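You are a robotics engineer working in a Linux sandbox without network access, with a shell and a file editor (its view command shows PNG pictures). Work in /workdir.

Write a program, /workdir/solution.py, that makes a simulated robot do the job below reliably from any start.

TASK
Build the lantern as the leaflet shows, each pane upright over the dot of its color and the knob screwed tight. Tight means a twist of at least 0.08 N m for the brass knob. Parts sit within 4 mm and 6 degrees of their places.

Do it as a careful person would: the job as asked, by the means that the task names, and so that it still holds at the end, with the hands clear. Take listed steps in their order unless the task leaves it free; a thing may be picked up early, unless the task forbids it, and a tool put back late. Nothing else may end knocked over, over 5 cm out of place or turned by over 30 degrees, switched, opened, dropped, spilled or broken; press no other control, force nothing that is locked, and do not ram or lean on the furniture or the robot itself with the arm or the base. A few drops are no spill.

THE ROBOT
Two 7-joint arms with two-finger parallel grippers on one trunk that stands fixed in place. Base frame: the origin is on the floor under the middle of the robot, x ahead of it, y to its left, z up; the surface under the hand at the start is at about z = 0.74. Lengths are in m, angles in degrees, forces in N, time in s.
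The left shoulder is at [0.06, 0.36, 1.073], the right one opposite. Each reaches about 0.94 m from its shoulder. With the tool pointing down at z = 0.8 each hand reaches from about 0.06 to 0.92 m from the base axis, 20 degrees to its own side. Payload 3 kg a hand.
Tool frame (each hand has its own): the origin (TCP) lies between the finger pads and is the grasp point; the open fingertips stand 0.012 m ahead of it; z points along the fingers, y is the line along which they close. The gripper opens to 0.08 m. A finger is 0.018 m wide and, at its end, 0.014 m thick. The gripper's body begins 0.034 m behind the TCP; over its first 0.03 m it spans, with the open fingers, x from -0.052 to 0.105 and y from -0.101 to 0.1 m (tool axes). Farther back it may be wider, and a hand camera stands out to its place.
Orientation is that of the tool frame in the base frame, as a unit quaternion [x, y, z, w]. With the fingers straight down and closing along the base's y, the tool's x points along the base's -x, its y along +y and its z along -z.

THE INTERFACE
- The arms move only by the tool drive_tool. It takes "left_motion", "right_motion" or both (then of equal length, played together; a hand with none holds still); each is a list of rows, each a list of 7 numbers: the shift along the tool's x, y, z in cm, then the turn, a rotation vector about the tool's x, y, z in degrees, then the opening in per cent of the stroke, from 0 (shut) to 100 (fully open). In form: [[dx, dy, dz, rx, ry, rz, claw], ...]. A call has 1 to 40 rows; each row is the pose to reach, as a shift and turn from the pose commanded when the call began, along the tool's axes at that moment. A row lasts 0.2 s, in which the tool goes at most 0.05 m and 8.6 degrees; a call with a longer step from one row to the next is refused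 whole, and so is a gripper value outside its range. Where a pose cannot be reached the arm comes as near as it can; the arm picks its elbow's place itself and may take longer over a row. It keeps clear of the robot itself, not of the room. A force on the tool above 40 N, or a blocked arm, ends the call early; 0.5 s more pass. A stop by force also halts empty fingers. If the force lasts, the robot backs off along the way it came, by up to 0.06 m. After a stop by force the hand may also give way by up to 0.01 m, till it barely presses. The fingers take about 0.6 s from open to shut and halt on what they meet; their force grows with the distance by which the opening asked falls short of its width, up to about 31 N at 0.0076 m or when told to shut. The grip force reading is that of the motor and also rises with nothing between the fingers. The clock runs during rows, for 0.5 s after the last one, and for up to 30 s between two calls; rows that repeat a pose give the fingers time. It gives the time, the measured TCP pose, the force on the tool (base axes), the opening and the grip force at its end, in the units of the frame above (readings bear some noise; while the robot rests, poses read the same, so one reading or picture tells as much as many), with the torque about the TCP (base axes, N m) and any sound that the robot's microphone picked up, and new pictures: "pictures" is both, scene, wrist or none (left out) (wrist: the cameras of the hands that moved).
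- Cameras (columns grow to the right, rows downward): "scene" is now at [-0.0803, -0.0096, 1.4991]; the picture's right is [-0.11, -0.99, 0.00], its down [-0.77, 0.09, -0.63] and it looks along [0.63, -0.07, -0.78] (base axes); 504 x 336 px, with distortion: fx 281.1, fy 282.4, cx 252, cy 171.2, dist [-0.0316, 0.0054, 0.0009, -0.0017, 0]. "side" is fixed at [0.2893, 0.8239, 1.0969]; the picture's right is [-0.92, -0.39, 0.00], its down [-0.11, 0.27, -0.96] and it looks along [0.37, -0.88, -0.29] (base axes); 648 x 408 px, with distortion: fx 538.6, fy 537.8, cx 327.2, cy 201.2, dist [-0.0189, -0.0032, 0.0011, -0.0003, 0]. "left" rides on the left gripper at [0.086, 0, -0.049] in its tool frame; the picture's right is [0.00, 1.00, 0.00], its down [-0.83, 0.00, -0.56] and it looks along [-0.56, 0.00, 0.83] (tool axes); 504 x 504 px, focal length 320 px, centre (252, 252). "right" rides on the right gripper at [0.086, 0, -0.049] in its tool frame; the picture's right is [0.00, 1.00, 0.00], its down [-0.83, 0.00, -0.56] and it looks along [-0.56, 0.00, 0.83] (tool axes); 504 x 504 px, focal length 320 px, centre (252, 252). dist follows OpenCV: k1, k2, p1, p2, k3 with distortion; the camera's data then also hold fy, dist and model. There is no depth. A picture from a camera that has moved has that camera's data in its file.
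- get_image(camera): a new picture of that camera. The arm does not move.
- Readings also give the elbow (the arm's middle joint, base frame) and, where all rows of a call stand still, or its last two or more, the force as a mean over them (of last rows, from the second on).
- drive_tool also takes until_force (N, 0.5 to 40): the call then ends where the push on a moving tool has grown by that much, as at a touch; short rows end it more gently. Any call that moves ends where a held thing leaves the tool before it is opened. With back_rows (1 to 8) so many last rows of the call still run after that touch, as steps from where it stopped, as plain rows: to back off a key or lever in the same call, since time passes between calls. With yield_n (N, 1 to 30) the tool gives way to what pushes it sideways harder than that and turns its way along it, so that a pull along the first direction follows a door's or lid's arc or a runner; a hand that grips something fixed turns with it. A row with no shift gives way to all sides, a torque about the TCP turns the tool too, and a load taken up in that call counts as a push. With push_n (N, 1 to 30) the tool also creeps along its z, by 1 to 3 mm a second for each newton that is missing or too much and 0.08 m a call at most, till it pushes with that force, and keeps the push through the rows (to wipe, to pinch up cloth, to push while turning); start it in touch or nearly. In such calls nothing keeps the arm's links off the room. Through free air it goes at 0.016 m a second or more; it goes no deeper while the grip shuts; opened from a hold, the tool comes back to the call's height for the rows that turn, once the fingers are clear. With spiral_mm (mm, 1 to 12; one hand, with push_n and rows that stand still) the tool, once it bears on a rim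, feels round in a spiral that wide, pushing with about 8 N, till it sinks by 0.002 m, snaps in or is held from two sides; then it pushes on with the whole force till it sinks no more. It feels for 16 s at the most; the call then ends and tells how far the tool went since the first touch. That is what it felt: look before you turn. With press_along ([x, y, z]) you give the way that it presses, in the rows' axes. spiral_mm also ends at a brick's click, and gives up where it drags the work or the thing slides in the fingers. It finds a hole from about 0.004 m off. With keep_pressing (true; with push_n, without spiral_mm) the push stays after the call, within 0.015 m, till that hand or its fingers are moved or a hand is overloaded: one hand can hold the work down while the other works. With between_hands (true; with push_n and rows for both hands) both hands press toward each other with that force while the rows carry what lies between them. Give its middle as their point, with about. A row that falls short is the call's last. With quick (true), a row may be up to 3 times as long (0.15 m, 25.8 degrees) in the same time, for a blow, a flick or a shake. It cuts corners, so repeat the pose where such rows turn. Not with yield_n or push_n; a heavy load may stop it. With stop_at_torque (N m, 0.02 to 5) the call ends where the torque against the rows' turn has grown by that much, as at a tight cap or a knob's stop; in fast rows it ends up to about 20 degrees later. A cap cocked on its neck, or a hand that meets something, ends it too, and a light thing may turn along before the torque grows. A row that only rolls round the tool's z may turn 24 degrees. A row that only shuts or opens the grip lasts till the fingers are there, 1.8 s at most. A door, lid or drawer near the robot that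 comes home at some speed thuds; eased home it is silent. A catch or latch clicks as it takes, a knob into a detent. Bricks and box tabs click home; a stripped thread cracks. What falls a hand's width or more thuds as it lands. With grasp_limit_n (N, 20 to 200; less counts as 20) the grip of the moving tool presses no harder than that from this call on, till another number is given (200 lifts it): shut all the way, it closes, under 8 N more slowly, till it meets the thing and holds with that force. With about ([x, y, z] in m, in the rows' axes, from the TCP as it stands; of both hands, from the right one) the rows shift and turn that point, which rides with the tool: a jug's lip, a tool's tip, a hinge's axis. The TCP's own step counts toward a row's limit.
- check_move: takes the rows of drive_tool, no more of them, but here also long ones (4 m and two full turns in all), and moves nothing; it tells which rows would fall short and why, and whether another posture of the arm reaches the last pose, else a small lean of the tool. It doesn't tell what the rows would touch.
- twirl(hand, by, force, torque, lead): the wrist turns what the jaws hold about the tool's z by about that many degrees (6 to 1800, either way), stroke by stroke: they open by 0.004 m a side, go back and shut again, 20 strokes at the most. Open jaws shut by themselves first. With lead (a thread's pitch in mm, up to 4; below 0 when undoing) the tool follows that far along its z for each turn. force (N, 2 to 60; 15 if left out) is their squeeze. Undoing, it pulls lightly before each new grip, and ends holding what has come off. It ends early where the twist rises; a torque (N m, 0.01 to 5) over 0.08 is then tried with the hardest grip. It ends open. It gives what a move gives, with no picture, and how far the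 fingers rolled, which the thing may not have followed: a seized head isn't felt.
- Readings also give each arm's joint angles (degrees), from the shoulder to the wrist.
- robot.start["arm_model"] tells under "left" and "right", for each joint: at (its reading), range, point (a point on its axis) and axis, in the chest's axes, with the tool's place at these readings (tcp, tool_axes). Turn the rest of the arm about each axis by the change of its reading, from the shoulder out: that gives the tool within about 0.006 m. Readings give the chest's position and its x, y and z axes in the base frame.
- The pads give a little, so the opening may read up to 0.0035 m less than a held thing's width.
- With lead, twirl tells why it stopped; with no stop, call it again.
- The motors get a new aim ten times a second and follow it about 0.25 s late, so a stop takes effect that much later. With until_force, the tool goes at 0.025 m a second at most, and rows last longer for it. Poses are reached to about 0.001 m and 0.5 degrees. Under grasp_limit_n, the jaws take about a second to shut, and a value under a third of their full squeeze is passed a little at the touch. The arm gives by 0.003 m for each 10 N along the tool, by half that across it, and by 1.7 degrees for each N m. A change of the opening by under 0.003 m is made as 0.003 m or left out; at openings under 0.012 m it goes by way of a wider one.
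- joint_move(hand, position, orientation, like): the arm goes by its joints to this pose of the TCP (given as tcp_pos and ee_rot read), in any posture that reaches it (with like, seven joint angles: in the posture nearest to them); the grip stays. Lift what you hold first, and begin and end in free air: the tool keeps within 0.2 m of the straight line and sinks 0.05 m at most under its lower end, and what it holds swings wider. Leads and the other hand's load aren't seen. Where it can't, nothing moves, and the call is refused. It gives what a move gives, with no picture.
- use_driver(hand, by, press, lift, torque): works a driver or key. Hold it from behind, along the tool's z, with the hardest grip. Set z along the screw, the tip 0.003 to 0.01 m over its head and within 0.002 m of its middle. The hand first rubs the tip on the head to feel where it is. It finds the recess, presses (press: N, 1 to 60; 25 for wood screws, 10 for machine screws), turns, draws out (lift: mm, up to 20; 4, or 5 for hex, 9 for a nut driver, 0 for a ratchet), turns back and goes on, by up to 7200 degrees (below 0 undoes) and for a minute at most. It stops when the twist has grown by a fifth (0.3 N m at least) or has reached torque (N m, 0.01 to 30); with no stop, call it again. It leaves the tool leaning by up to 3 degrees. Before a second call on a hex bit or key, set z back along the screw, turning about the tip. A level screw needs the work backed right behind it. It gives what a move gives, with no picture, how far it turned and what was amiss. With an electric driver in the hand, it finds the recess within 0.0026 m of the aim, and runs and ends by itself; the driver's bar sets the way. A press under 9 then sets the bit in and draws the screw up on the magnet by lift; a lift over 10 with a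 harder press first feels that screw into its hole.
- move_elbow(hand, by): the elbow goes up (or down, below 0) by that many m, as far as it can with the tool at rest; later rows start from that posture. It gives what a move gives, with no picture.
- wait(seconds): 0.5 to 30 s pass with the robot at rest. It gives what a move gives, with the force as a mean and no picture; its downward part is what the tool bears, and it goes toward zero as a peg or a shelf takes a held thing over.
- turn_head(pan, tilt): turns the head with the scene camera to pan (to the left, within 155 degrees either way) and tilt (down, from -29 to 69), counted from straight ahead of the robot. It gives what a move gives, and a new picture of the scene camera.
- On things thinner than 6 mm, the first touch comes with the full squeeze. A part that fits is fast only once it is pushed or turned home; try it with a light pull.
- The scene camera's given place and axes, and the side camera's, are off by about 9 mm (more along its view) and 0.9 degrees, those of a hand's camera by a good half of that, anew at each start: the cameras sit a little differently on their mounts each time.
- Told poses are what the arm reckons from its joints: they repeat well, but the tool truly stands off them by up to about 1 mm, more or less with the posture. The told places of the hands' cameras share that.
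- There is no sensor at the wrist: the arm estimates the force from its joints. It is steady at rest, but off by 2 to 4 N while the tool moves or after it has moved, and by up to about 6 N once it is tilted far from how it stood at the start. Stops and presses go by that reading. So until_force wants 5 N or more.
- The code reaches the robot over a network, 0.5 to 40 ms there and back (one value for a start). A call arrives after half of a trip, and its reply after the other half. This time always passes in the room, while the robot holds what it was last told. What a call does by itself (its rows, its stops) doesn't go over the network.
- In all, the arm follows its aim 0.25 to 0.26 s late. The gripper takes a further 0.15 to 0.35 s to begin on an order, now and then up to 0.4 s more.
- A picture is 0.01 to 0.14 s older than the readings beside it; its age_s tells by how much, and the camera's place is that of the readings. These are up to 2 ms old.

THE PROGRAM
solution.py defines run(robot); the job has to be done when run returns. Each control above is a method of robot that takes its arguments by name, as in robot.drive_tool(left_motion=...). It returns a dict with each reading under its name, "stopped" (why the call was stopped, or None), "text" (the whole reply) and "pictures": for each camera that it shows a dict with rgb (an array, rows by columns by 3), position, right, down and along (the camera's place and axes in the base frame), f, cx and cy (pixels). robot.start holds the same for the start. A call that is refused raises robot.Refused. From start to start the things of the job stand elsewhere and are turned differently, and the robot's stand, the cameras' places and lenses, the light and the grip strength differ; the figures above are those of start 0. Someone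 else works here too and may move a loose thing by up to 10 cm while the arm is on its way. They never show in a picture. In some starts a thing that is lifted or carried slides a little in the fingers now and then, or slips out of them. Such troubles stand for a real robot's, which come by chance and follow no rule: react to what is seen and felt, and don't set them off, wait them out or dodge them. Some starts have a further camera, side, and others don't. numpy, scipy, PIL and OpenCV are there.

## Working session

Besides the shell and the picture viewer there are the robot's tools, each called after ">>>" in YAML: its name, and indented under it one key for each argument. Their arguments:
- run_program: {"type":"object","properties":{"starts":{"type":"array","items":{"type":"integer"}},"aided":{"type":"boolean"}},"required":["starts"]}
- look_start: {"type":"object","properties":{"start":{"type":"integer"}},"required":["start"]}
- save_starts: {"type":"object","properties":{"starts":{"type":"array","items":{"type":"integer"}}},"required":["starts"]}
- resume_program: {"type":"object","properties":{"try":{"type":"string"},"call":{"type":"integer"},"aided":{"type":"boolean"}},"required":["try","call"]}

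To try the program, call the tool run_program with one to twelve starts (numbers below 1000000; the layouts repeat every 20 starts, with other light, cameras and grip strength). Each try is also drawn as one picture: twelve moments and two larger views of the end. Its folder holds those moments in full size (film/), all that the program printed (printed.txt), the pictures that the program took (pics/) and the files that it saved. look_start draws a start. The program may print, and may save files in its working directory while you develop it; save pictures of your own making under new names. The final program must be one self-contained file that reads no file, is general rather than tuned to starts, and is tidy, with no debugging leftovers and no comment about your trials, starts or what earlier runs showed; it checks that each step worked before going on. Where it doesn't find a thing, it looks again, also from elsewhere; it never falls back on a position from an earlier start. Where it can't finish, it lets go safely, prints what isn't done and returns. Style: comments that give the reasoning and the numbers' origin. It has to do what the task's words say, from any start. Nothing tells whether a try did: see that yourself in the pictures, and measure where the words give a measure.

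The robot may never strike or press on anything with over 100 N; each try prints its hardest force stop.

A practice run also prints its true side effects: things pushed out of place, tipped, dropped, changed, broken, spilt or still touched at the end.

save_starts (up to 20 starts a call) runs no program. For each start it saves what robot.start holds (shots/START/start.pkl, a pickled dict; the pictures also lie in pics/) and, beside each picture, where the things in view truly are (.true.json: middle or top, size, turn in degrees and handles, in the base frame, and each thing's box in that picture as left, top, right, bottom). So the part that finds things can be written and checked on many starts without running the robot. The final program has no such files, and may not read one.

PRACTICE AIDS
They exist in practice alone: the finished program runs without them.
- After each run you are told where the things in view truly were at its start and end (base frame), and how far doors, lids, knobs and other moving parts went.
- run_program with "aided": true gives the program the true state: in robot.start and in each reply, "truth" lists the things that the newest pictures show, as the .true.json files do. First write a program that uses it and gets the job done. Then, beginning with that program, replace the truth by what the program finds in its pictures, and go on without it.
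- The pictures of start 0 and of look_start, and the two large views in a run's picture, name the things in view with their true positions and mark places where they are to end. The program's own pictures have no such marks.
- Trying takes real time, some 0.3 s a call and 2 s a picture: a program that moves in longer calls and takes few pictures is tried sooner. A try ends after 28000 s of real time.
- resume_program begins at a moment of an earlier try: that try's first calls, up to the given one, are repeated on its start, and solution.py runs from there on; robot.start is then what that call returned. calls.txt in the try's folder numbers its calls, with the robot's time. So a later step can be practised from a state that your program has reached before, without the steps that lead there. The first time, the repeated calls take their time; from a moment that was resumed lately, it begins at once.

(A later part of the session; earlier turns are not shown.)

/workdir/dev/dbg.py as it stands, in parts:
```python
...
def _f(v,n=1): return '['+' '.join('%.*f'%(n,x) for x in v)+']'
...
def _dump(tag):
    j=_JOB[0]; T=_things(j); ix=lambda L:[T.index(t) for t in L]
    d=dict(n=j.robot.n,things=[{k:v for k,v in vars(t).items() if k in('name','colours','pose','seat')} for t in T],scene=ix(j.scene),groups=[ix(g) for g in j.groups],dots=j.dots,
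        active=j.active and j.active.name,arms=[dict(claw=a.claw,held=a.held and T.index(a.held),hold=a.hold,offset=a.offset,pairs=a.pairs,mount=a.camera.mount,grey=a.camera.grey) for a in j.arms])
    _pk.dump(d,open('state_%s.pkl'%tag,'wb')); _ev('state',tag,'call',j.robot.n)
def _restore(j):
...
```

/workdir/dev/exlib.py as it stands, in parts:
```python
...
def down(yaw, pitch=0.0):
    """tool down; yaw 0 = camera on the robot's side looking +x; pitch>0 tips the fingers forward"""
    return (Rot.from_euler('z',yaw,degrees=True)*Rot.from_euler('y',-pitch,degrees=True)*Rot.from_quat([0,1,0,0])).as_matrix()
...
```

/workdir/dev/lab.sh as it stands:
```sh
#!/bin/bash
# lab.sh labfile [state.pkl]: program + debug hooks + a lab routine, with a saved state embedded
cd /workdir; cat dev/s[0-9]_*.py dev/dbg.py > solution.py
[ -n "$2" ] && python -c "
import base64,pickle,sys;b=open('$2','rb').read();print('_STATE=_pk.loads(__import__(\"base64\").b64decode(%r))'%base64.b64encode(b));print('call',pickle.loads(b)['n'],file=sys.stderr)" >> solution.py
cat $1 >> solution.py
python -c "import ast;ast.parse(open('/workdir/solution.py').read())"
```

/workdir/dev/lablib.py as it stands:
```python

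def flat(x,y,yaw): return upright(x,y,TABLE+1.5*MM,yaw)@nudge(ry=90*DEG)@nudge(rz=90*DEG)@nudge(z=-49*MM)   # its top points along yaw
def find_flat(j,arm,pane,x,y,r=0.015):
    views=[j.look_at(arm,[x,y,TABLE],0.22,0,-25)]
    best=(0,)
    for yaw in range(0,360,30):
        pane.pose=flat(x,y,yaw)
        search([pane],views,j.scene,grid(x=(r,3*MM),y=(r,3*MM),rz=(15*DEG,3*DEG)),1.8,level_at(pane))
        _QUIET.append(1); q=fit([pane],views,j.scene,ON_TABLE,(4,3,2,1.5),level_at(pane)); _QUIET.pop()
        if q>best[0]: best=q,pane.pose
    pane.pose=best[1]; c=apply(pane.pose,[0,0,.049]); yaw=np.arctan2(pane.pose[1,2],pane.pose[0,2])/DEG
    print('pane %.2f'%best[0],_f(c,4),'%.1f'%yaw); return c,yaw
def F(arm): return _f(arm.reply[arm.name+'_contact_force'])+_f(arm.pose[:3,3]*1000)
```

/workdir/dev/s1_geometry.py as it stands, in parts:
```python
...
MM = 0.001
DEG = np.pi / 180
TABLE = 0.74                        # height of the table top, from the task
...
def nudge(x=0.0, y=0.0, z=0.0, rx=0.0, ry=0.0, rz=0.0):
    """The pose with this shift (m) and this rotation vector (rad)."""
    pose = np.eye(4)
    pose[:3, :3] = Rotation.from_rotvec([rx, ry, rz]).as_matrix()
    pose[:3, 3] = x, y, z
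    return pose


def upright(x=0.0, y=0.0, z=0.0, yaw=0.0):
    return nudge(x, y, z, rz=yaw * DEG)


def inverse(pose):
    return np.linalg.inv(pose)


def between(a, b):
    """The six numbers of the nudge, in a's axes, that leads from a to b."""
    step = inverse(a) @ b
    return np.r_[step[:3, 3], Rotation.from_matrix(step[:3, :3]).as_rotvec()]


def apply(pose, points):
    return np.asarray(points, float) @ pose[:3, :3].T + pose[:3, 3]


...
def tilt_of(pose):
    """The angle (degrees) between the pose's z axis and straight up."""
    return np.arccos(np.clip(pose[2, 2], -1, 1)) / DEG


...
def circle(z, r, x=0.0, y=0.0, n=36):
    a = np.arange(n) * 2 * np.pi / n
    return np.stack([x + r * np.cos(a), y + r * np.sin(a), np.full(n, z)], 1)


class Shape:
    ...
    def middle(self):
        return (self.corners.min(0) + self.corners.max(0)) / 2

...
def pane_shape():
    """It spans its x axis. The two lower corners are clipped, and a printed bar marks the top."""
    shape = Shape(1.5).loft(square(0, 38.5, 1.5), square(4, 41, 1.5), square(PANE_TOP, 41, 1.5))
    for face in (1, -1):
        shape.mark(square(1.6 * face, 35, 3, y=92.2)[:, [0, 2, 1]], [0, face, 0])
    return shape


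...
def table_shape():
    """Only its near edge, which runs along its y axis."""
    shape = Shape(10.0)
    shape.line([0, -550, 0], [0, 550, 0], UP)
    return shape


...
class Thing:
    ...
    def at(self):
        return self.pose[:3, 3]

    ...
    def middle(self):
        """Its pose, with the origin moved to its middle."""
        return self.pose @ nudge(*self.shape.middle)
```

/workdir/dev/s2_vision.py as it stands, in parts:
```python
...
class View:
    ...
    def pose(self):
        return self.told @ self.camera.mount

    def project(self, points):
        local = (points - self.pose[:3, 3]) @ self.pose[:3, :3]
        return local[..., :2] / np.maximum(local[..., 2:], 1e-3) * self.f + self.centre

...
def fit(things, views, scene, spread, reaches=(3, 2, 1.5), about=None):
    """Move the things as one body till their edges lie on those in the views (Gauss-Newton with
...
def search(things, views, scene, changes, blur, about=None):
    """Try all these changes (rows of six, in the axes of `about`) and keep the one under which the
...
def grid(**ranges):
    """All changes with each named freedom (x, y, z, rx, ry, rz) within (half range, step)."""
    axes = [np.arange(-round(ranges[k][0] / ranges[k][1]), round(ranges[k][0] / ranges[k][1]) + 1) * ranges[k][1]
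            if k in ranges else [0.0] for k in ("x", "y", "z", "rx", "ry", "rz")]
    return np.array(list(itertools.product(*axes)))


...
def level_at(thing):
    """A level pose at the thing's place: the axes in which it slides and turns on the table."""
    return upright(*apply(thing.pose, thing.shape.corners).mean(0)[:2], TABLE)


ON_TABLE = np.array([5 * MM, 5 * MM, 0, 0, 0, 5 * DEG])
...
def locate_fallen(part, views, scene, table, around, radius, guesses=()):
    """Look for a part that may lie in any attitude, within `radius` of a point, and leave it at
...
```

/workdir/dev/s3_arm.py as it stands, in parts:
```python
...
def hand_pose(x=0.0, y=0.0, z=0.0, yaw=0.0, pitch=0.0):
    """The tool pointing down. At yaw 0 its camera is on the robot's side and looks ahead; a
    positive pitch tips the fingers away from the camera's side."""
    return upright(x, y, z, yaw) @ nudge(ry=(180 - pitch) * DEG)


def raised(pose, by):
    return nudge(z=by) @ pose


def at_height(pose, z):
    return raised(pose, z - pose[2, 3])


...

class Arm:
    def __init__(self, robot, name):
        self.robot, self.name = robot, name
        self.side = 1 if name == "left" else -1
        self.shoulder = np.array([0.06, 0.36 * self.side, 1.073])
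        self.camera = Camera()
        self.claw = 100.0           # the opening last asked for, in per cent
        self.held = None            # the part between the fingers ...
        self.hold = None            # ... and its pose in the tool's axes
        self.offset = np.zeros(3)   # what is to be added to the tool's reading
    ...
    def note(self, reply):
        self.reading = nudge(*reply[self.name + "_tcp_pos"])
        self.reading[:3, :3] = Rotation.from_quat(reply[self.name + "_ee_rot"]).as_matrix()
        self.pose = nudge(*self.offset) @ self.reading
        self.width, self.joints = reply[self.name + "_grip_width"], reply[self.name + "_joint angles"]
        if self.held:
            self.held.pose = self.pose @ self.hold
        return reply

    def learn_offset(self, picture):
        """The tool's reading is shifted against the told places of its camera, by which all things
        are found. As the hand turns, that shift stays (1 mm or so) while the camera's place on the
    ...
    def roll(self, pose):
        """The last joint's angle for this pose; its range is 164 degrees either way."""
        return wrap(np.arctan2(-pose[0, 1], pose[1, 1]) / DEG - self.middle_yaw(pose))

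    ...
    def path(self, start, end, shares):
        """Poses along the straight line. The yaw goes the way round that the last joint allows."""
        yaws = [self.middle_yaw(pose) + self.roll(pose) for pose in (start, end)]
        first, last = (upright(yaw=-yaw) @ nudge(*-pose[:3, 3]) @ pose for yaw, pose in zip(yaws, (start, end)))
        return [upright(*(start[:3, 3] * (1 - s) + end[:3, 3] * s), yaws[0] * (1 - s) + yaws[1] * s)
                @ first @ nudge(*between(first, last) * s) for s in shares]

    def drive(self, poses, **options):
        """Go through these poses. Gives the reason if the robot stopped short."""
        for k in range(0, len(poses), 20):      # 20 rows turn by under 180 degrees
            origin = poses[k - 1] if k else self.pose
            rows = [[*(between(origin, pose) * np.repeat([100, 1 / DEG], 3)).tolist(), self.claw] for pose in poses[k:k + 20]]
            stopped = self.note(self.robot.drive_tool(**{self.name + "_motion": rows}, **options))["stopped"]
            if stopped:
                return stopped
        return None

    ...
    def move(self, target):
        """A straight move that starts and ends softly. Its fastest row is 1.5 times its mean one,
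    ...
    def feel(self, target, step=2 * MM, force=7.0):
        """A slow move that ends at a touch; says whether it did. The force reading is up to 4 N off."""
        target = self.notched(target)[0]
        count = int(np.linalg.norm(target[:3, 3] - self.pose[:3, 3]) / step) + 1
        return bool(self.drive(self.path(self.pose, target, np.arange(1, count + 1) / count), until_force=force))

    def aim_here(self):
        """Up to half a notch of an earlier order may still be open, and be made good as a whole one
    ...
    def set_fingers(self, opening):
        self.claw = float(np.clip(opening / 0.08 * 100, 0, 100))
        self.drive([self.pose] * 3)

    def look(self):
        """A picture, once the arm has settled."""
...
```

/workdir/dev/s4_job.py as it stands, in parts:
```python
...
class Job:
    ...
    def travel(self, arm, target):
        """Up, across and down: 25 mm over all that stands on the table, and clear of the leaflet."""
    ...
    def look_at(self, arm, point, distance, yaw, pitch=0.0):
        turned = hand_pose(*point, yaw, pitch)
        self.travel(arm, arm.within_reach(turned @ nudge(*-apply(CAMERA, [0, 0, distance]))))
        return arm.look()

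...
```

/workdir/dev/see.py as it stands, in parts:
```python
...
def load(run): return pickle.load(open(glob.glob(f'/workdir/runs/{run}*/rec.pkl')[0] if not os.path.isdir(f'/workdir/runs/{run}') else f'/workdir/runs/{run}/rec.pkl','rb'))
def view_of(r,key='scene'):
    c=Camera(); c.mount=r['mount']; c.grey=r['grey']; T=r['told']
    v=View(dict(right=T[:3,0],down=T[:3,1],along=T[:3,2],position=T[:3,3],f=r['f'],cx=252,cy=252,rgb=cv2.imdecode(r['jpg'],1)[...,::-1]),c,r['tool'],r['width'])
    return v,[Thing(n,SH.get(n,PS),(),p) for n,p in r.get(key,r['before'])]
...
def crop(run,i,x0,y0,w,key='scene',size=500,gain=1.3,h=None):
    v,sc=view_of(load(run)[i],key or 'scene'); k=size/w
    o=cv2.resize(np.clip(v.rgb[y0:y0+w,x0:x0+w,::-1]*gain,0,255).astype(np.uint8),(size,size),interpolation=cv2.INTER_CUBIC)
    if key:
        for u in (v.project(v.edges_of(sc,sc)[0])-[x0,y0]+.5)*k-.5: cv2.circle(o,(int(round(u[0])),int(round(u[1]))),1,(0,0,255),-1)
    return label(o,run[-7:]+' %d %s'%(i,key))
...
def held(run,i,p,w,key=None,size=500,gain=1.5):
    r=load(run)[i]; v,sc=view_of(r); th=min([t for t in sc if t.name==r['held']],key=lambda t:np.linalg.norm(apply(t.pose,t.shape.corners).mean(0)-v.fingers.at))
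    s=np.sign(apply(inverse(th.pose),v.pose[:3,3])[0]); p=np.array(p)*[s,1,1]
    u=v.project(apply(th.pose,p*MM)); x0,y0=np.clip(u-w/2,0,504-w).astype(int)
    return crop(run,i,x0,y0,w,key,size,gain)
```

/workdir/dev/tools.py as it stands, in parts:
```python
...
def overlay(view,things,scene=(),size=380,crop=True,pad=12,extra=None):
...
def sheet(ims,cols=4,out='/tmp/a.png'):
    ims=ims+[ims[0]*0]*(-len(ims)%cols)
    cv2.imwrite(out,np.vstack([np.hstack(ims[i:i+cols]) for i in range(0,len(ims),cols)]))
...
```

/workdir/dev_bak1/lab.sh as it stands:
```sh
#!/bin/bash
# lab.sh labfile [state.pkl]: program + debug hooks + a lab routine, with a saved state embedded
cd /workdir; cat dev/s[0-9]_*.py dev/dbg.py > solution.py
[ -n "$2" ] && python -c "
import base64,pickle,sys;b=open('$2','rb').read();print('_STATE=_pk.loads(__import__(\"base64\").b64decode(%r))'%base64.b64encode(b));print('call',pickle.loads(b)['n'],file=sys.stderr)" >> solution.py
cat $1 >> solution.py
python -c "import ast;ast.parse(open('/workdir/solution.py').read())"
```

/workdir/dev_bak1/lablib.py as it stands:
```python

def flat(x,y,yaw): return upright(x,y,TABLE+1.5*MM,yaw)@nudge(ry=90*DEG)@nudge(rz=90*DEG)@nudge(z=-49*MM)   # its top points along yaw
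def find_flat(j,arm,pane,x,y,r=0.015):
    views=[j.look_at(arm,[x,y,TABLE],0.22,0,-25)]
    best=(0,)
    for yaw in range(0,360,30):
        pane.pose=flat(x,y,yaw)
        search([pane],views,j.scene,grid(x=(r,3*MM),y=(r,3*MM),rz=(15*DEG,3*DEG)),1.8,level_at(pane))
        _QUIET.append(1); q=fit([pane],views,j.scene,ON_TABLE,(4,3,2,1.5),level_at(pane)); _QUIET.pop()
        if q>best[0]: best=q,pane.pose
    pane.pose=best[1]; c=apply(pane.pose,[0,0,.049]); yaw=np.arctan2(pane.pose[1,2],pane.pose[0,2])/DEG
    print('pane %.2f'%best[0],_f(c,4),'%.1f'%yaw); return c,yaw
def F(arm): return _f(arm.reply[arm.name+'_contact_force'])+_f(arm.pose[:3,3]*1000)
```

View /tmp/a.png

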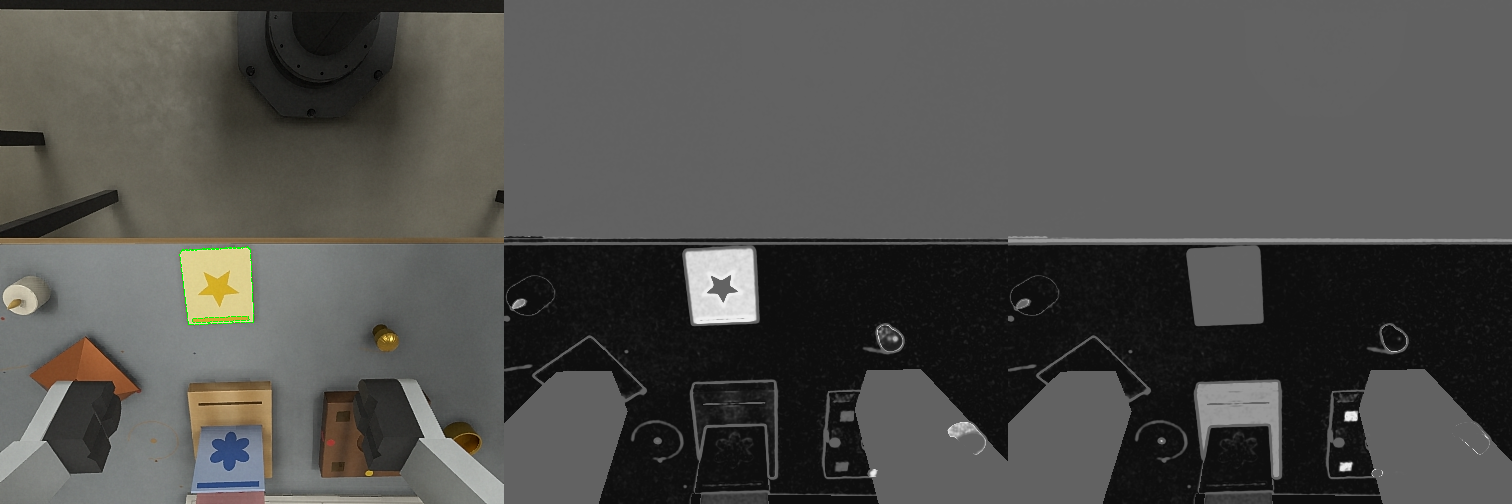

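```bash
cd /workdir; python - <<'E'
p='dev/s3_arm.py'; s=open(p).read()
s=s.replace('''class Arm:
''','''def underside(pose):
    """The height of the hand's lowest point: a corner of the fingertips, body, wrist or camera."""
    corners = [[x, y * side, z] for side in (1, -1) for x, y, z in
               ((9, 30, 12), (-9, 30, 12), (34, 104, -34), (-34, 104, -34), (-52, 40, -60), (-90, 40, -135), (110, 25, -34))]
    return apply(pose, np.array(corners) * MM)[:, 2].min()


def lean_of(pose):
    """The angle (degrees) between the fingers and straight down."""
    return 180 - tilt_of(pose)


class Slipped(Exception):
    """The held part has left the fingers."""


class Arm:
''')
s=s.replace('''            self.held.pose = self.pose @ self.hold
        return reply''','''            self.held.pose = self.pose @ self.hold
            # The pads give by up to 1.3 mm on these parts.
            if "left the tool" in (reply["stopped"] or "") or self.width < self.held.width - 2.2 * MM:
                raise Slipped
        return reply''')
s=s.replace('''    def drive(self, poses, **options):''','''    def rows(self, origin, poses):
        return {self.name + "_motion": [[*(between(origin, pose) * np.repeat([100, 1 / DEG], 3)).tolist(), self.claw] for pose in poses]}

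    def can_pass(self, *poses):
        """Whether the robot reckons that the arm gets from here through these poses."""
        steps = [step for a, b in zip([self.pose, *poses], poses) for step in self.path(a, b, (0.25, 0.5, 0.75, 1))]
        try:
            return "would fall short" not in self.robot.check_move(**self.rows(self.pose, steps))["text"]
        except self.robot.Refused:
            return False

    def drive(self, poses, **options):''')
s=s.replace('''            origin = poses[k - 1] if k else self.pose
            rows = [[*(between(origin, pose) * np.repeat([100, 1 / DEG], 3)).tolist(), self.claw] for pose in poses[k:k + 20]]
            stopped = self.note(self.robot.drive_tool(**{self.name + "_motion": rows}, **options))["stopped"]
''','''            rows = self.rows(poses[k - 1] if k else self.pose, poses[k:k + 20])
            stopped = self.note(self.robot.drive_tool(**rows, **options))["stopped"]
''')
open(p,'w').write(s)
E
cat > /tmp/l.py <<'E'
def _LAB(robot):
    j=Job(robot); _restore(j); arm=j.right; arm.set_fingers(.08)
    print(robot.check_move(right_motion=[[0,0,1,0,0,0,50]]))
    for xe,t in ((.26,35),(.26,45),(.31,50),(.36,50),(.41,50)):
        for s in (1,-1):
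            out=''
            for y in np.arange(-.6,.31,.1):
                H=upright(xe-.025,y,TABLE+.0015)@nudge(ry=-t*DEG)@nudge(0.037,0,-0.004)@hand_pose(yaw=90*s)
                B=H@nudge(z=-.06)
                out+=' %d'%arm.can_pass(at_height(B,1.0),B,H,raised(H,.05),at_height(H,1.0))+'(%4.0f)'%arm.roll(H)
            print(xe,t,s,out)
E
cat dev/lablib.py /tmp/l.py > dev/l2.py; dev/lab.sh dev/l2.py runs/029_start13/state_a.pkl
```

```text
call 92
```

>>> resume_program:
  try: "029_start13"
  call: 92

```text
start 13: the program ran to its end; ended at 136 s after 102 calls; force stops 0; side effects: none; picture: runs/031_start13/film.png
truly, at the start (base frame, m): lantern base middle [0.688, -0.024, 0.752], turned 1.0 degrees; brass cup middle [0.7, 0.108, 0.75], turned 12.0 degrees; battery tea light middle [0.468, -0.454, 0.763], turned 94.0 degrees; grooved post middle [0.751, 0.351, 0.807], turned -120.0 degrees; grooved post middle [0.726, 0.307, 0.807], turned 150.0 degrees; grooved post middle [0.701, 0.264, 0.807], turned -120.0 degrees; grooved post middle [0.676, 0.221, 0.807], turned 150.0 degrees; red heart pane middle [0.705, -0.218, 0.794], turned -88.0 degrees; yellow star pane middle [0.625, -0.22, 0.794], turned -88.0 degrees; green fir pane middle [0.745, -0.217, 0.794], turned -88.0 degrees; blue flower pane middle [0.665, -0.219, 0.794], turned -88.0 degrees; top frame middle [0.519, 0.313, 0.749], turned 131.0 degrees; copper roof middle [0.597, -0.411, 0.771], turned 125.0 degrees; brass knob middle [0.527, -0.027, 0.755], turned -152.0 degrees; post block middle [0.713, 0.286, 0.75], turned -120.0 degrees; pane block middle [0.685, -0.219, 0.749], turned -88.0 degrees
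truly, at the end (base frame, m): lantern base middle [0.688, -0.024, 0.752], turned 1.0 degrees; brass cup middle [0.7, 0.108, 0.75], turned 12.0 degrees; battery tea light middle [0.468, -0.454, 0.763], turned 94.0 degrees; grooved post middle [0.751, 0.351, 0.807], turned -120.0 degrees; grooved post middle [0.726, 0.307, 0.807], turned 150.0 degrees; grooved post middle [0.701, 0.264, 0.807], turned -120.0 degrees; grooved post middle [0.676, 0.221, 0.807], turned 150.0 degrees; red heart pane middle [0.705, -0.218, 0.794], turned -88.0 degrees; yellow star pane middle [0.464, -0.233, 0.741], turned -87.0 degrees; green fir pane middle [0.745, -0.217, 0.794], turned -88.0 degrees; blue flower pane middle [0.665, -0.219, 0.794], turned -88.0 degrees; top frame middle [0.519, 0.313, 0.749], turned 131.0 degrees; copper roof middle [0.597, -0.411, 0.771], turned 125.0 degrees; brass knob middle [0.527, -0.027, 0.755], turned -152.0 degrees
{'stopped': None, 'text': 'every row is in reach', 'every row is in reach': '', 'pictures': {}}
0.26 35 1  0(  94) 0(  79) 0(  56) 0(  29) 0(   7) 0(  -6) 0( -15) 0( -21) 0( -25) 0( -28)
0.26 35 -1  0( -86) 0(-101) 0(-124) 0(-151) 0(-173) 0( 174) 0( 165) 0( 159) 0( 155) 0( 152)
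0.26 45 1  0(  95) 0(  79) 0(  56) 0(  29) 0(   7) 0(  -7) 0( -15) 0( -21) 0( -25) 0( -28)
0.26 45 -1  0( -85) 0(-101) 0(-124) 0(-151) 0(-173) 0( 173) 0( 165) 0( 159) 0( 155) 0( 152)
0.31 50 1  0(  89) 0(  74) 0(  54) 0(  32) 0(  13) 1(  -1) 1( -10) 1( -16) 0( -21) 0( -24)
0.31 50 -1  0( -91) 0(-106) 0(-126) 0(-148) 0(-167) 0( 179) 0( 170) 0( 164) 0( 159) 0( 156)
0.36 50 1  0(  83) 0(  70) 0(  53) 0(  34) 0(  17) 1(   4) 1(  -5) 1( -12) 0( -17) 0( -20)
0.36 50 -1  0( -97) 0(-110) 0(-127) 0(-146) 0(-163) 0(-176) 0( 175) 0( 168) 0( 163) 0( 160)
0.41 50 1  0(  79) 0(  67) 0(  51) 0(  35) 0(  21) 1(   9) 1(  -1) 1(  -8) 1( -13) 0( -17)
0.41 50 -1  1(-101) 0(-113) 0(-129) 0(-145) 0(-159) 1(-171) 0( 179) 0( 172) 0( 167) 0( 163)
```

```bash
cd /workdir; cat > /tmp/l.py <<'E'
def _LAB(robot):
    j=Job(robot); _restore(j); arm=j.right; arm.set_fingers(.08)
    for xe,t,y,s,phi in ((.26,35,0,1,0),(.26,30,0,1,0),(.26,35,0,1,30),(.26,35,0,1,-30),(.26,45,0,1,-40),(.31,50,-.2,1,0),(.31,50,.2,1,0),(.36,50,-.3,1,0),(.36,50,-.5,-1,0),(.36,35,-.3,1,0),(.36,35,-.5,-1,0)):
                H=upright(xe-.025,y,TABLE+.0015,phi)@nudge(ry=-t*DEG)@nudge(0.037,0,-0.004)@hand_pose(yaw=90*s)
                B=H@nudge(z=-.04)
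                P=[at_height(B,.9),B,H,raised(H,.05),at_height(H,.9)]
                steps=[q for a,b in zip([arm.pose,*P],P) for q in arm.path(a,b,(0.25,0.5,0.75,1))]
                print(xe,t,y,s,phi,robot.check_move(**arm.rows(arm.pose,steps))['text'][28:260])
E
cat dev/lablib.py /tmp/l.py > dev/l2.py; dev/lab.sh dev/l2.py runs/029_start13/state_a.pkl
```

```text
call 92
```

>>> resume_program:
  try: "029_start13"
  call: 92

```text
start 13: the program ran to its end; ended at 135 s after 12 calls; force stops 0; side effects: none; picture: runs/032_start13/film.png
truly, at the start (base frame, m): lantern base middle [0.688, -0.024, 0.752], turned 1.0 degrees; brass cup middle [0.7, 0.108, 0.75], turned 12.0 degrees; battery tea light middle [0.468, -0.454, 0.763], turned 94.0 degrees; grooved post middle [0.751, 0.351, 0.807], turned -120.0 degrees; grooved post middle [0.726, 0.307, 0.807], turned 150.0 degrees; grooved post middle [0.701, 0.264, 0.807], turned -120.0 degrees; grooved post middle [0.676, 0.221, 0.807], turned 150.0 degrees; red heart pane middle [0.705, -0.218, 0.794], turned -88.0 degrees; yellow star pane middle [0.625, -0.22, 0.794], turned -88.0 degrees; green fir pane middle [0.745, -0.217, 0.794], turned -88.0 degrees; blue flower pane middle [0.665, -0.219, 0.794], turned -88.0 degrees; top frame middle [0.519, 0.313, 0.749], turned 131.0 degrees; copper roof middle [0.597, -0.411, 0.771], turned 125.0 degrees; brass knob middle [0.527, -0.027, 0.755], turned -152.0 degrees; post block middle [0.713, 0.286, 0.75], turned -120.0 degrees; pane block middle [0.685, -0.219, 0.749], turned -88.0 degrees
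truly, at the end (base frame, m): lantern base middle [0.688, -0.024, 0.752], turned 1.0 degrees; brass cup middle [0.7, 0.108, 0.75], turned 12.0 degrees; battery tea light middle [0.468, -0.454, 0.763], turned 94.0 degrees; grooved post middle [0.751, 0.351, 0.807], turned -120.0 degrees; grooved post middle [0.726, 0.307, 0.807], turned 150.0 degrees; grooved post middle [0.701, 0.264, 0.807], turned -120.0 degrees; grooved post middle [0.676, 0.221, 0.807], turned 150.0 degrees; red heart pane middle [0.705, -0.218, 0.794], turned -88.0 degrees; yellow star pane middle [0.464, -0.233, 0.741], turned -87.0 degrees; green fir pane middle [0.745, -0.217, 0.794], turned -88.0 degrees; blue flower pane middle [0.665, -0.219, 0.794], turned -88.0 degrees; top frame middle [0.519, 0.313, 0.749], turned 131.0 degrees; copper roof middle [0.597, -0.411, 0.771], turned 125.0 degrees; brass knob middle [0.527, -0.027, 0.755], turned -152.0 degrees
0.26 35 0 1 0  row 12 (row 12: the arm would meet the robot's body; short by 0.012 m and 0.0 degrees; another posture of the arm reaches the last pose)
0.26 30 0 1 0  row 12 (row 12: the arm would meet the robot's body; short by 0.004 m and 0.0 degrees; another posture of the arm reaches the last pose)
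0.26 35 0 1 30  row 12 (row 12: joint 6 at its end (1 is at the shoulder); short by 0.01 m and 0.0 degrees; another posture of the arm reaches the last pose)
0.26 35 0 1 -30  row 12 (row 12: the arm would meet the robot's body; short by 0.011 m and 0.0 degrees; another posture of the arm reaches the last pose)
0.26 45 0 1 -40  row 10, 11, 12, 13 (row 10: the arm would meet the robot's body; short by 0.01 m and 0.0 degrees; another posture of the arm reaches the last pose)
0.31 50 -0.2 1 0  row 4, 5, 6, 7, 8, 9, 10, 11, 12, 13, 14, 15, 16, 17, 18, 19, 20 (row 4: joint 4 at its end (1 is at the shoulder); short by 0.049 m and 23.0 degrees; no clear posture reaches the last pose from here; it does with the tool turned b
0.31 50 0.2 1 0  row 4, 5, 6, 7, 8, 9, 10, 11, 12, 13, 14, 15, 16, 17, 18, 19, 20 (row 4: the arm would meet the other arm; short by 0.062 m and 28.0 degrees; no clear posture reaches the last pose from here; it does with the tool turned by [0.0, -
0.36 50 -0.3 1 0  row 3, 4, 5, 6, 7, 8, 9, 10, 11, 12, 13, 14, 15, 16, 17, 18, 19, 20 (row 3: joint 4 at its end (1 is at the shoulder); short by 0.009 m and 3.0 degrees; another posture of the arm reaches the last pose)
0.36 50 -0.5 -1 0  row 2, 3, 4, 5, 6, 7, 8, 9, 10, 11, 12, 13, 14, 15, 16, 17, 18, 19, 20 (row 2: joint 4 at its end (1 is at the shoulder); short by 0.028 m and 6.0 degrees; another posture of the arm reaches the last pose)
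0.36 35 -0.3 1 0  row 4, 5, 6, 7, 8, 9, 10, 11, 12, 13, 14 (row 4: joint 2, 4 at its end (1 is at the shoulder); short by 0.072 m and 22.0 degrees; another posture of the arm reaches the last pose)
0.36 35 -0.5 -1 0  row 3, 4, 5, 6, 7, 8, 9, 10, 11, 12, 13, 14, 15, 16, 17, 18, 19, 20 (row 3: joint 2, 4 at its end (1 is at the shoulder); short by 0.108 m and 21.0 degrees; another posture of the arm reaches the last pose)
```

```bash
cd /workdir; cat >> dev/lablib.py <<'E'
def relocate(j,arm,pane,c,r=0.04):
    views=[j.look_at(arm,[c[0],c[1],TABLE],0.24,yaw,-15) for yaw in (-40,40)]
    _QUIET.append(1); q=locate_fallen(pane,views,j.scene,j.table,np.array([c[0],c[1],TABLE]),r); _QUIET.pop()
    print('pane %.2f'%q,_f(pane.middle[:3,3],4),_f(pane.pose[:3,2],3))
    return upright(*pane.at[:2],TABLE,np.arctan2(pane.pose[1,2],pane.pose[0,2])/DEG)
E
cat > /tmp/l.py <<'E'
def _LAB(robot):
    j=Job(robot); _restore(j); arm=j.right; j.table=Thing('table',table_shape(),pose=upright(.409,0,TABLE))
    pane=[p for p in j.panes if p not in j.scene][0]
    L=relocate(j,arm,pane,(0.464,-0.233))
    arm.set_fingers(0.046)
    T=L@hand_pose(0.041,0,0.015)
    j.travel(arm,raised(T,0.012)); arm.feel(raised(T,-0.005),1*MM,7)
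    S=arm.pose
    print(arm.drive([nudge(0.004*k)@S@nudge(rz=-2*k*DEG) for k in range(1,13)],push_n=7),F(arm))
    arm.move(raised(arm.pose,.05)); arm.set_fingers(.08)
    L=relocate(j,arm,pane,(0.51,-0.233)); _dump('b')
    T=L@hand_pose(-0.013,0,0.012)
    j.travel(arm,raised(T,0.01)); arm.look(); arm.feel(raised(T,-0.005),1*MM,7); print('touch',F(arm))
    arm.aim_here(); arm.move(raised(arm.pose,1*MM)); print('up',F(arm)); arm.look()
    print(arm.feel(arm.pose@nudge(-0.009),1*MM,9),F(arm)); arm.look()
    arm.set_fingers(0.06); print('w',arm.width,arm.reply['right_gripper_force']); arm.look()
    print(arm.move(raised(arm.pose,.06)),arm.width); arm.look()
    print(arm.move(raised(arm.pose,.12)@nudge(ry=-45*DEG)),arm.width); arm.look()
    robot.wait(seconds=20); arm.look(); print(arm.width)
E
cat dev/lablib.py /tmp/l.py > dev/l2.py; dev/lab.sh dev/l2.py runs/029_start13/state_a.pkl
```

```text
call 92
```

>>> resume_program:
  try: "029_start13"
  call: 92

```text
start 13: the program ran to its end; ended at 224 s after 52 calls; force stops 0; side effects: none; picture: runs/033_start13/film.png
truly, at the start (base frame, m): lantern base middle [0.688, -0.024, 0.752], turned 1.0 degrees; brass cup middle [0.7, 0.108, 0.75], turned 12.0 degrees; battery tea light middle [0.468, -0.454, 0.763], turned 94.0 degrees; grooved post middle [0.751, 0.351, 0.807], turned -120.0 degrees; grooved post middle [0.726, 0.307, 0.807], turned 150.0 degrees; grooved post middle [0.701, 0.264, 0.807], turned -120.0 degrees; grooved post middle [0.676, 0.221, 0.807], turned 150.0 degrees; red heart pane middle [0.705, -0.218, 0.794], turned -88.0 degrees; yellow star pane middle [0.625, -0.22, 0.794], turned -88.0 degrees; green fir pane middle [0.745, -0.217, 0.794],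 turned -88.0 degrees; blue flower pane middle [0.665, -0.219, 0.794], turned -88.0 degrees; top frame middle [0.519, 0.313, 0.749], turned 131.0 degrees; copper roof middle [0.597, -0.411, 0.771], turned 125.0 degrees; brass knob middle [0.527, -0.027, 0.755], turned -152.0 degrees; post block middle [0.713, 0.286, 0.75], turned -120.0 degrees; pane block middle [0.685, -0.219, 0.749], turned -88.0 degrees
truly, at the end (base frame, m): lantern base middle [0.688, -0.024, 0.752], turned 1.0 degrees; brass cup middle [0.7, 0.108, 0.75], turned 12.0 degrees; battery tea light middle [0.468, -0.454, 0.763], turned 94.0 degrees; grooved post middle [0.751, 0.351, 0.807], turned -120.0 degrees; grooved post middle [0.726, 0.307, 0.807], turned 150.0 degrees; grooved post middle [0.701, 0.264, 0.807], turned -120.0 degrees; grooved post middle [0.676, 0.221, 0.807], turned 150.0 degrees; red heart pane middle [0.705, -0.218, 0.794], turned -88.0 degrees; yellow star pane middle [0.518, -0.225, 0.741], turned -66.0 degrees; green fir pane middle [0.745, -0.217, 0.794], turned -88.0 degrees; blue flower pane middle [0.665, -0.219, 0.794], turned -88.0 degrees; top frame middle [0.519, 0.313, 0.749], turned 131.0 degrees; copper roof middle [0.597, -0.411, 0.771], turned 125.0 degrees; brass knob middle [0.527, -0.027, 0.755], turned -152.0 degrees; pane block middle [0.685, -0.219, 0.749], turned -88.0 degrees
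pane 0.99 [0.4627 -0.2326 0.7414] [0.999 0.045 0.006]
None [-2.2 0.7 5.6][503.8 -232.7 755.4]
pane 1.00 [0.5104 -0.2291 0.7415] [0.896 0.443 -0.001]
touch [-0.1 -0.1 1.7][454.7 -256.9 752.8]
up [0.4 -0.2 1.1][454.7 -256.7 753.9]
False [-0.6 -0.6 1.0][462.2 -252.8 753.7]
w 0.06 0.1
None 0.06
None 0.06
0.06
#3 state b call 119
```

```bash
cd /workdir; python - <<'E'
__name__='x'; exec(open('dev/see.py').read())
sheet([crop('033_start13',i,0,200,504-0,None,504,1.2,)[:302] if False else cv2.resize(view_of(load('033_start13')[i])[0].rgb[200:504,:,::-1].astype(np.uint8),None,fx=1.5,fy=1.5,interpolation=cv2.INTER_CUBIC) for i in (4,5,6,7)],2)
E
```

```text
(no output)
```

View /tmp/a.png

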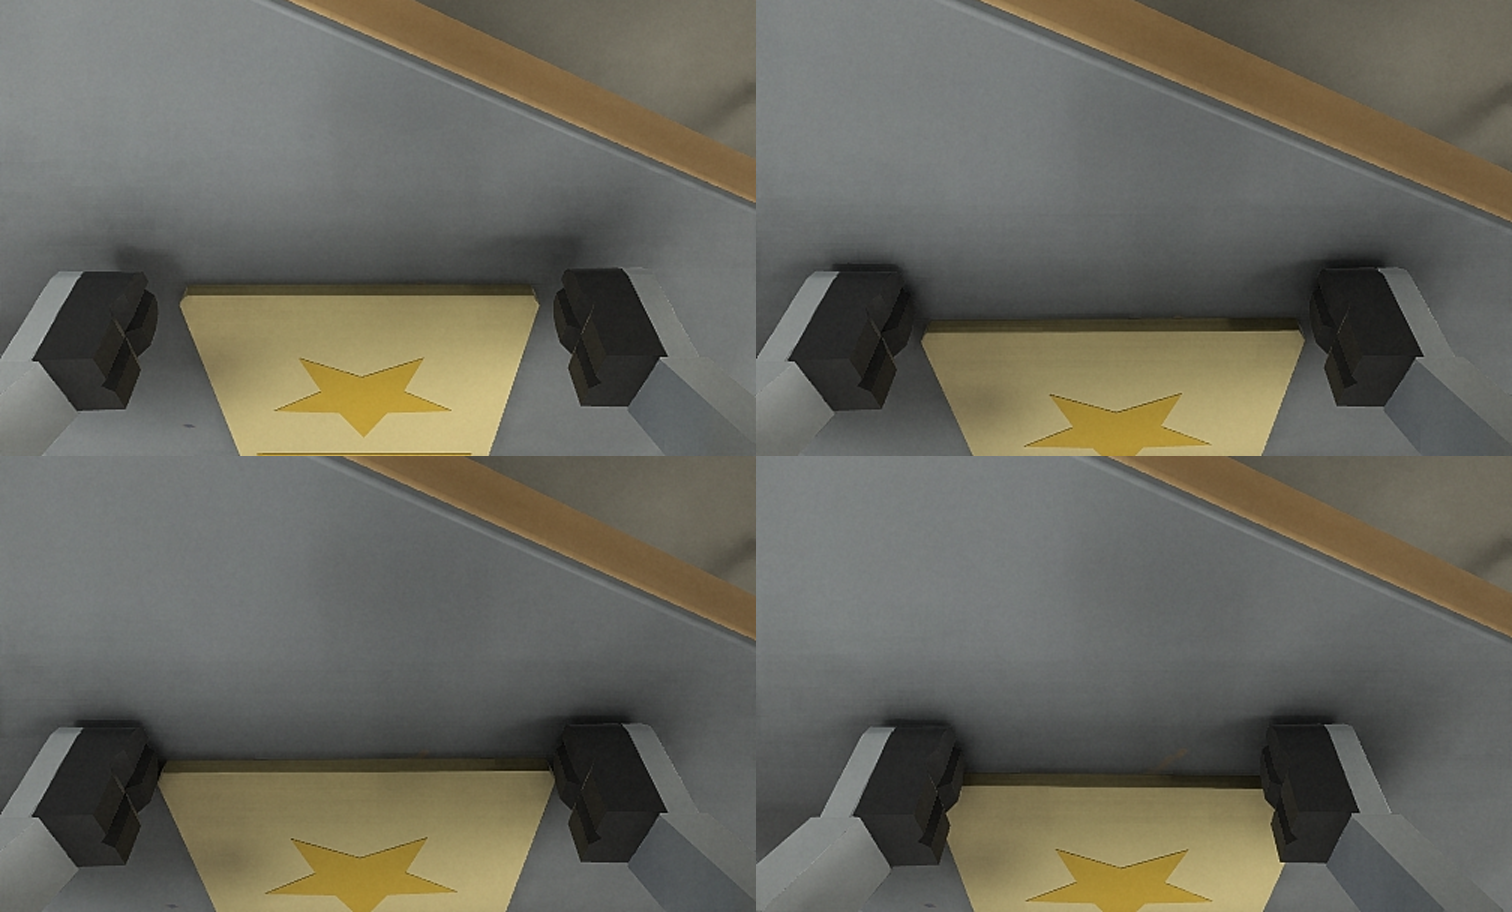

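```bash
cd /workdir; python - <<'E'
__name__='x'; exec(open('dev/see.py').read())
r=load('033_start13'); ims=[]
for i in (9,6):
    v,sc=view_of(r[i]); x0,y0,w=10,370,115; k=700/w
    o=cv2.resize(np.clip((v.rgb[y0:y0+w,x0:x0+w,::-1]/255)**.5*300,0,255).astype(np.uint8),(700,700),interpolation=cv2.INTER_CUBIC)
    g=r[i]['width']*500
    for P in ([9,-g,12],[-9,-g,12],[9,-g-14,12],[9,-g,0],[-9,-g,0],[9,-g,-10],[-9,-g,-10],[0,-g,12],[0,-g,0]):
        u=(v.project(apply(v.fingers.pose,np.array(P)*MM))-[x0,y0]+.5)*k-.5; cv2.circle(o,tuple(int(a) for a in u),3,(0,0,255),-1); cv2.putText(o,'%d,%d'%(P[0],P[2]),tuple(int(a)+4 for a in u),0,.45,(0,255,255),1)
    ims.append(o)
sheet(ims,2)
E
```

```text
(no output)
```

View /tmp/a.png

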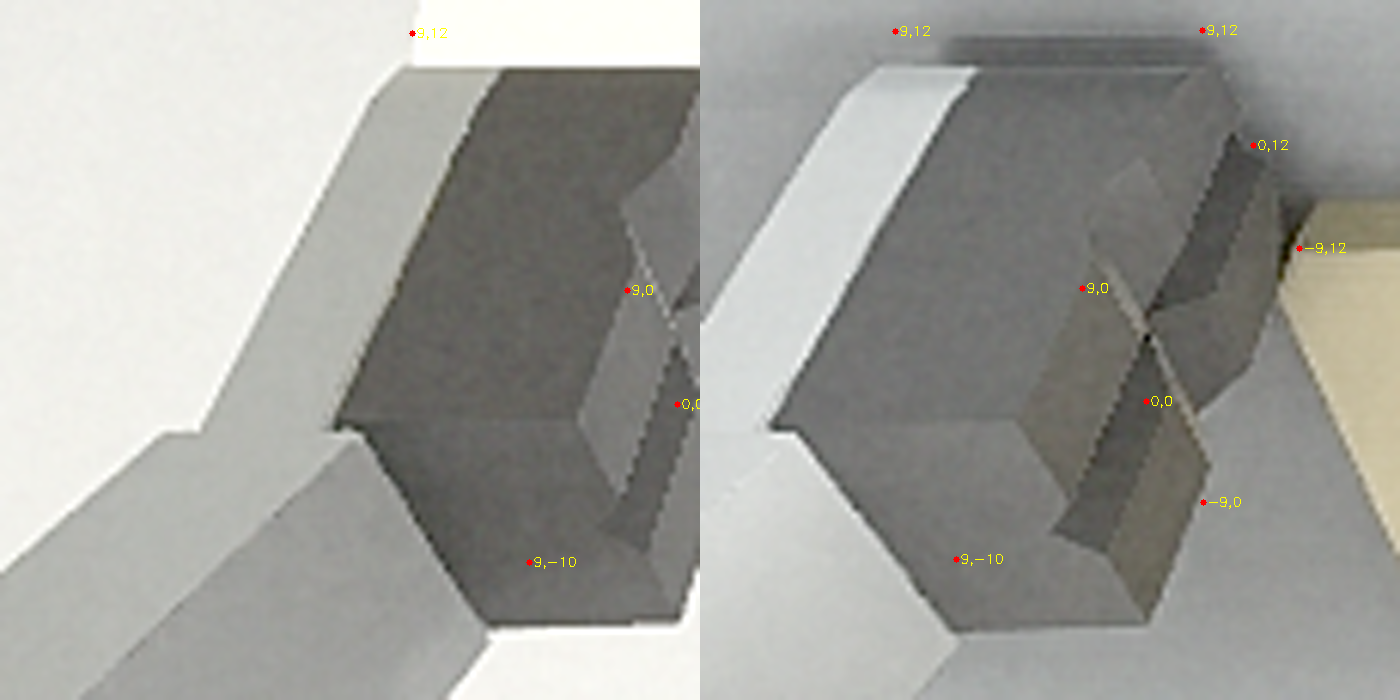

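```bash
cd /workdir; cat > /tmp/l.py <<'E'
def _LAB(robot):
    j=Job(robot); _restore(j); arm=j.right; j.table=Thing('table',table_shape(),pose=upright(.409,0,TABLE))
    pane=[p for p in j.panes if p not in j.scene][0]
    def see(tag):
        v=arm.look(); search([pane],[v],j.scene,grid(x=(.009,.001),y=(.009,.001),rz=(4*DEG,DEG)),1.3,level_at(pane))
        q=fit([pane],[v],j.scene,ON_TABLE,about=level_at(pane))
        c=apply(inverse(arm.pose)@pane.pose,np.array([[38.5,0,0],[-38.5,0,0]])*MM)*1000
        print(' ',tag,'%.2f'%q,_f(c[0]),_f(c[1]),'w',arm.width,arm.reply['right_gripper_force'])
        return upright(*pane.at[:2],TABLE,np.arctan2(pane.pose[1,2],pane.pose[0,2])/DEG)
    L=upright(*pane.at[:2],TABLE,np.arctan2(pane.pose[1,2],pane.pose[0,2])/DEG)
    for back,up,push,close in ((7,0,0,76.5),(10,1,4,76.5),(7,0,0,0)):
        print(back,up,push,close)
        arm.set_fingers(.08); j.travel(arm,L@hand_pose(-back*MM,0,0.019))
        for k in range(2): L=see('hover'); T=L@hand_pose(-back*MM,0,0.017); arm.move(T)
        arm.aim_here(); arm.feel(raised(arm.pose,-0.009),1*MM,7); print('  touch',F(arm))
        if up: arm.aim_here(); arm.move(raised(arm.pose,up*MM))
        if push: arm.feel(arm.pose@nudge(-push*MM),1*MM,9)
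        see('down')
        if close: arm.set_fingers(close*MM)
        else: arm.claw=60; arm.drive([arm.pose]*8,grasp_limit_n=20)
        L=see('shut'); w=arm.width
        arm.move(raised(arm.pose,.02)); see('up')
        if arm.width>.077: arm.move(raised(arm.pose,-.02)); arm.set_fingers(.08); arm.move(raised(arm.pose,.02))
E
cat dev/lablib.py /tmp/l.py > dev/l2.py; dev/lab.sh dev/l2.py runs/033_start13/state_b.pkl
```

```text
call 119
```

>>> resume_program:
  try: "033_start13"
  call: 119

```text
start 13: the program ran to its end; ended at 238 s after 66 calls; force stops 0; side effects: none; picture: runs/034_start13/film.png
truly, at the start (base frame, m): lantern base middle [0.688, -0.024, 0.752], turned 1.0 degrees; brass cup middle [0.7, 0.108, 0.75], turned 12.0 degrees; battery tea light middle [0.468, -0.454, 0.763], turned 94.0 degrees; grooved post middle [0.751, 0.351, 0.807], turned -120.0 degrees; grooved post middle [0.726, 0.307, 0.807], turned 150.0 degrees; grooved post middle [0.701, 0.264, 0.807], turned -120.0 degrees; grooved post middle [0.676, 0.221, 0.807], turned 150.0 degrees; red heart pane middle [0.705, -0.218, 0.794], turned -88.0 degrees; yellow star pane middle [0.625, -0.22, 0.794], turned -88.0 degrees; green fir pane middle [0.745, -0.217, 0.794], turned -88.0 degrees; blue flower pane middle [0.665, -0.219, 0.794], turned -88.0 degrees; top frame middle [0.519, 0.313, 0.749], turned 131.0 degrees; copper roof middle [0.597, -0.411, 0.771], turned 125.0 degrees; brass knob middle [0.527, -0.027, 0.755], turned -152.0 degrees; post block middle [0.713, 0.286, 0.75], turned -120.0 degrees; pane block middle [0.685, -0.219, 0.749], turned -88.0 degrees
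truly, at the end (base frame, m): lantern base middle [0.688, -0.024, 0.752], turned 1.0 degrees; brass cup middle [0.7, 0.108, 0.75], turned 12.0 degrees; battery tea light middle [0.468, -0.454, 0.763], turned 94.0 degrees; grooved post middle [0.751, 0.351, 0.807], turned -120.0 degrees; grooved post middle [0.726, 0.307, 0.807], turned 150.0 degrees; grooved post middle [0.701, 0.264, 0.807], turned -120.0 degrees; grooved post middle [0.676, 0.221, 0.807], turned 150.0 degrees; red heart pane middle [0.705, -0.218, 0.794], turned -88.0 degrees; yellow star pane middle [0.515, -0.226, 0.741], turned -66.0 degrees; green fir pane middle [0.745, -0.217, 0.794], turned -88.0 degrees; blue flower pane middle [0.665, -0.219, 0.794], turned -88.0 degrees; top frame middle [0.519, 0.313, 0.749], turned 131.0 degrees; copper roof middle [0.597, -0.411, 0.771], turned 125.0 degrees; brass knob middle [0.527, -0.027, 0.755], turned -152.0 degrees; pane block middle [0.685, -0.219, 0.749], turned -88.0 degrees
7 0 0 76.5
  hover 0.85 [-8.3 39.2 17.3] [-8.6 -37.8 17.9] w 0.08 0.1
  hover 0.83 [-6.9 38.6 15.9] [-7.1 -38.4 16.1] w 0.08 0.1
  touch [0.4 0.6 2.6][459.6 -253.3 752.8]
  down 0.68 [-7.1 38.7 11.5] [-7.2 -38.3 11.6] w 0.08 0.0
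  shut 0.77 [-7.0 38.6 11.6] [-7.2 -38.4 11.7] w 0.0788 3.9
  up 0.37 [-5.2 29.6 31.4] [-7.2 -47.3 31.5] w 0.0785 2.6
10 1 4 76.5
  hover 0.58 [-11.5 39.9 17.4] [-10.1 -37.1 17.7] w 0.08 0.1
  hover 0.84 [-11.3 38.3 15.1] [-10.8 -38.7 15.4] w 0.08 0.0
  touch [0.6 0.4 2.3][457.5 -252.7 753.1]
  down 0.85 [-9.1 40.3 12.2] [-8.1 -36.7 12.5] w 0.08 0.0
  shut 0.86 [-9.0 40.2 12.3] [-7.9 -36.8 12.6] w 0.077 0.1
  up 0.90 [-8.5 40.3 32.5] [-7.3 -36.7 32.8] w 0.077 0.0
7 0 0 0
  hover 0.84 [-6.2 38.2 17.7] [-5.7 -38.8 18.2] w 0.08 0.0
  hover 0.77 [-6.7 39.0 14.3] [-6.8 -38.0 14.8] w 0.08 0.1
  touch [0.0 0.0 1.8][462.1 -249.1 755.8]
  down 0.86 [-7.0 39.2 14.1] [-7.0 -37.8 14.5] w 0.08 0.3
  shut 0.82 [-7.0 37.9 14.1] [-7.8 -39.0 14.5] w 0.048 0.0
  up 0.95 [-6.8 38.5 33.7] [-7.3 -38.5 34.1] w 0.048 0.1
```

```bash
cd /workdir; python - <<'E'
__name__='x'; exec(open('dev/see.py').read()); exec(open('dev/lablib.py').read())
r=load('034_start13'); ims=[]
for i in (3,4):
    v,sc=view_of(r[i]); p=Thing('pane',pane_shape(),['yellow'])
    T=v.fingers.pose; p.pose=T@nudge(-0.007,0,0.0108)@nudge(ry=-90*DEG)@nudge(rz=90*DEG)
    search([p],[v],sc,grid(rx=(20*DEG,DEG),y=(.003,.001),z=(.002,.001)),1.3); q=fit([p],[v],sc,[.001,.001,.001,.03,.01,.01])
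    print(q,(inverse(T)@p.pose)[:3]*[1,1,1,1000])
    ims.append(overlay(v,[p],sc,756,False)[300:])
sheet(ims,2)
E
```

```text
0.7912232595239425 [[-0.   -0.01 -1.   -7.13]
 [ 1.    0.   -0.    0.13]
 [ 0.   -1.    0.01 11.67]]
0.7411311426604468 [[ 0.   -0.22 -0.98 -6.61]
 [ 1.    0.    0.   -0.02]
 [ 0.   -0.98  0.22 10.73]]
```

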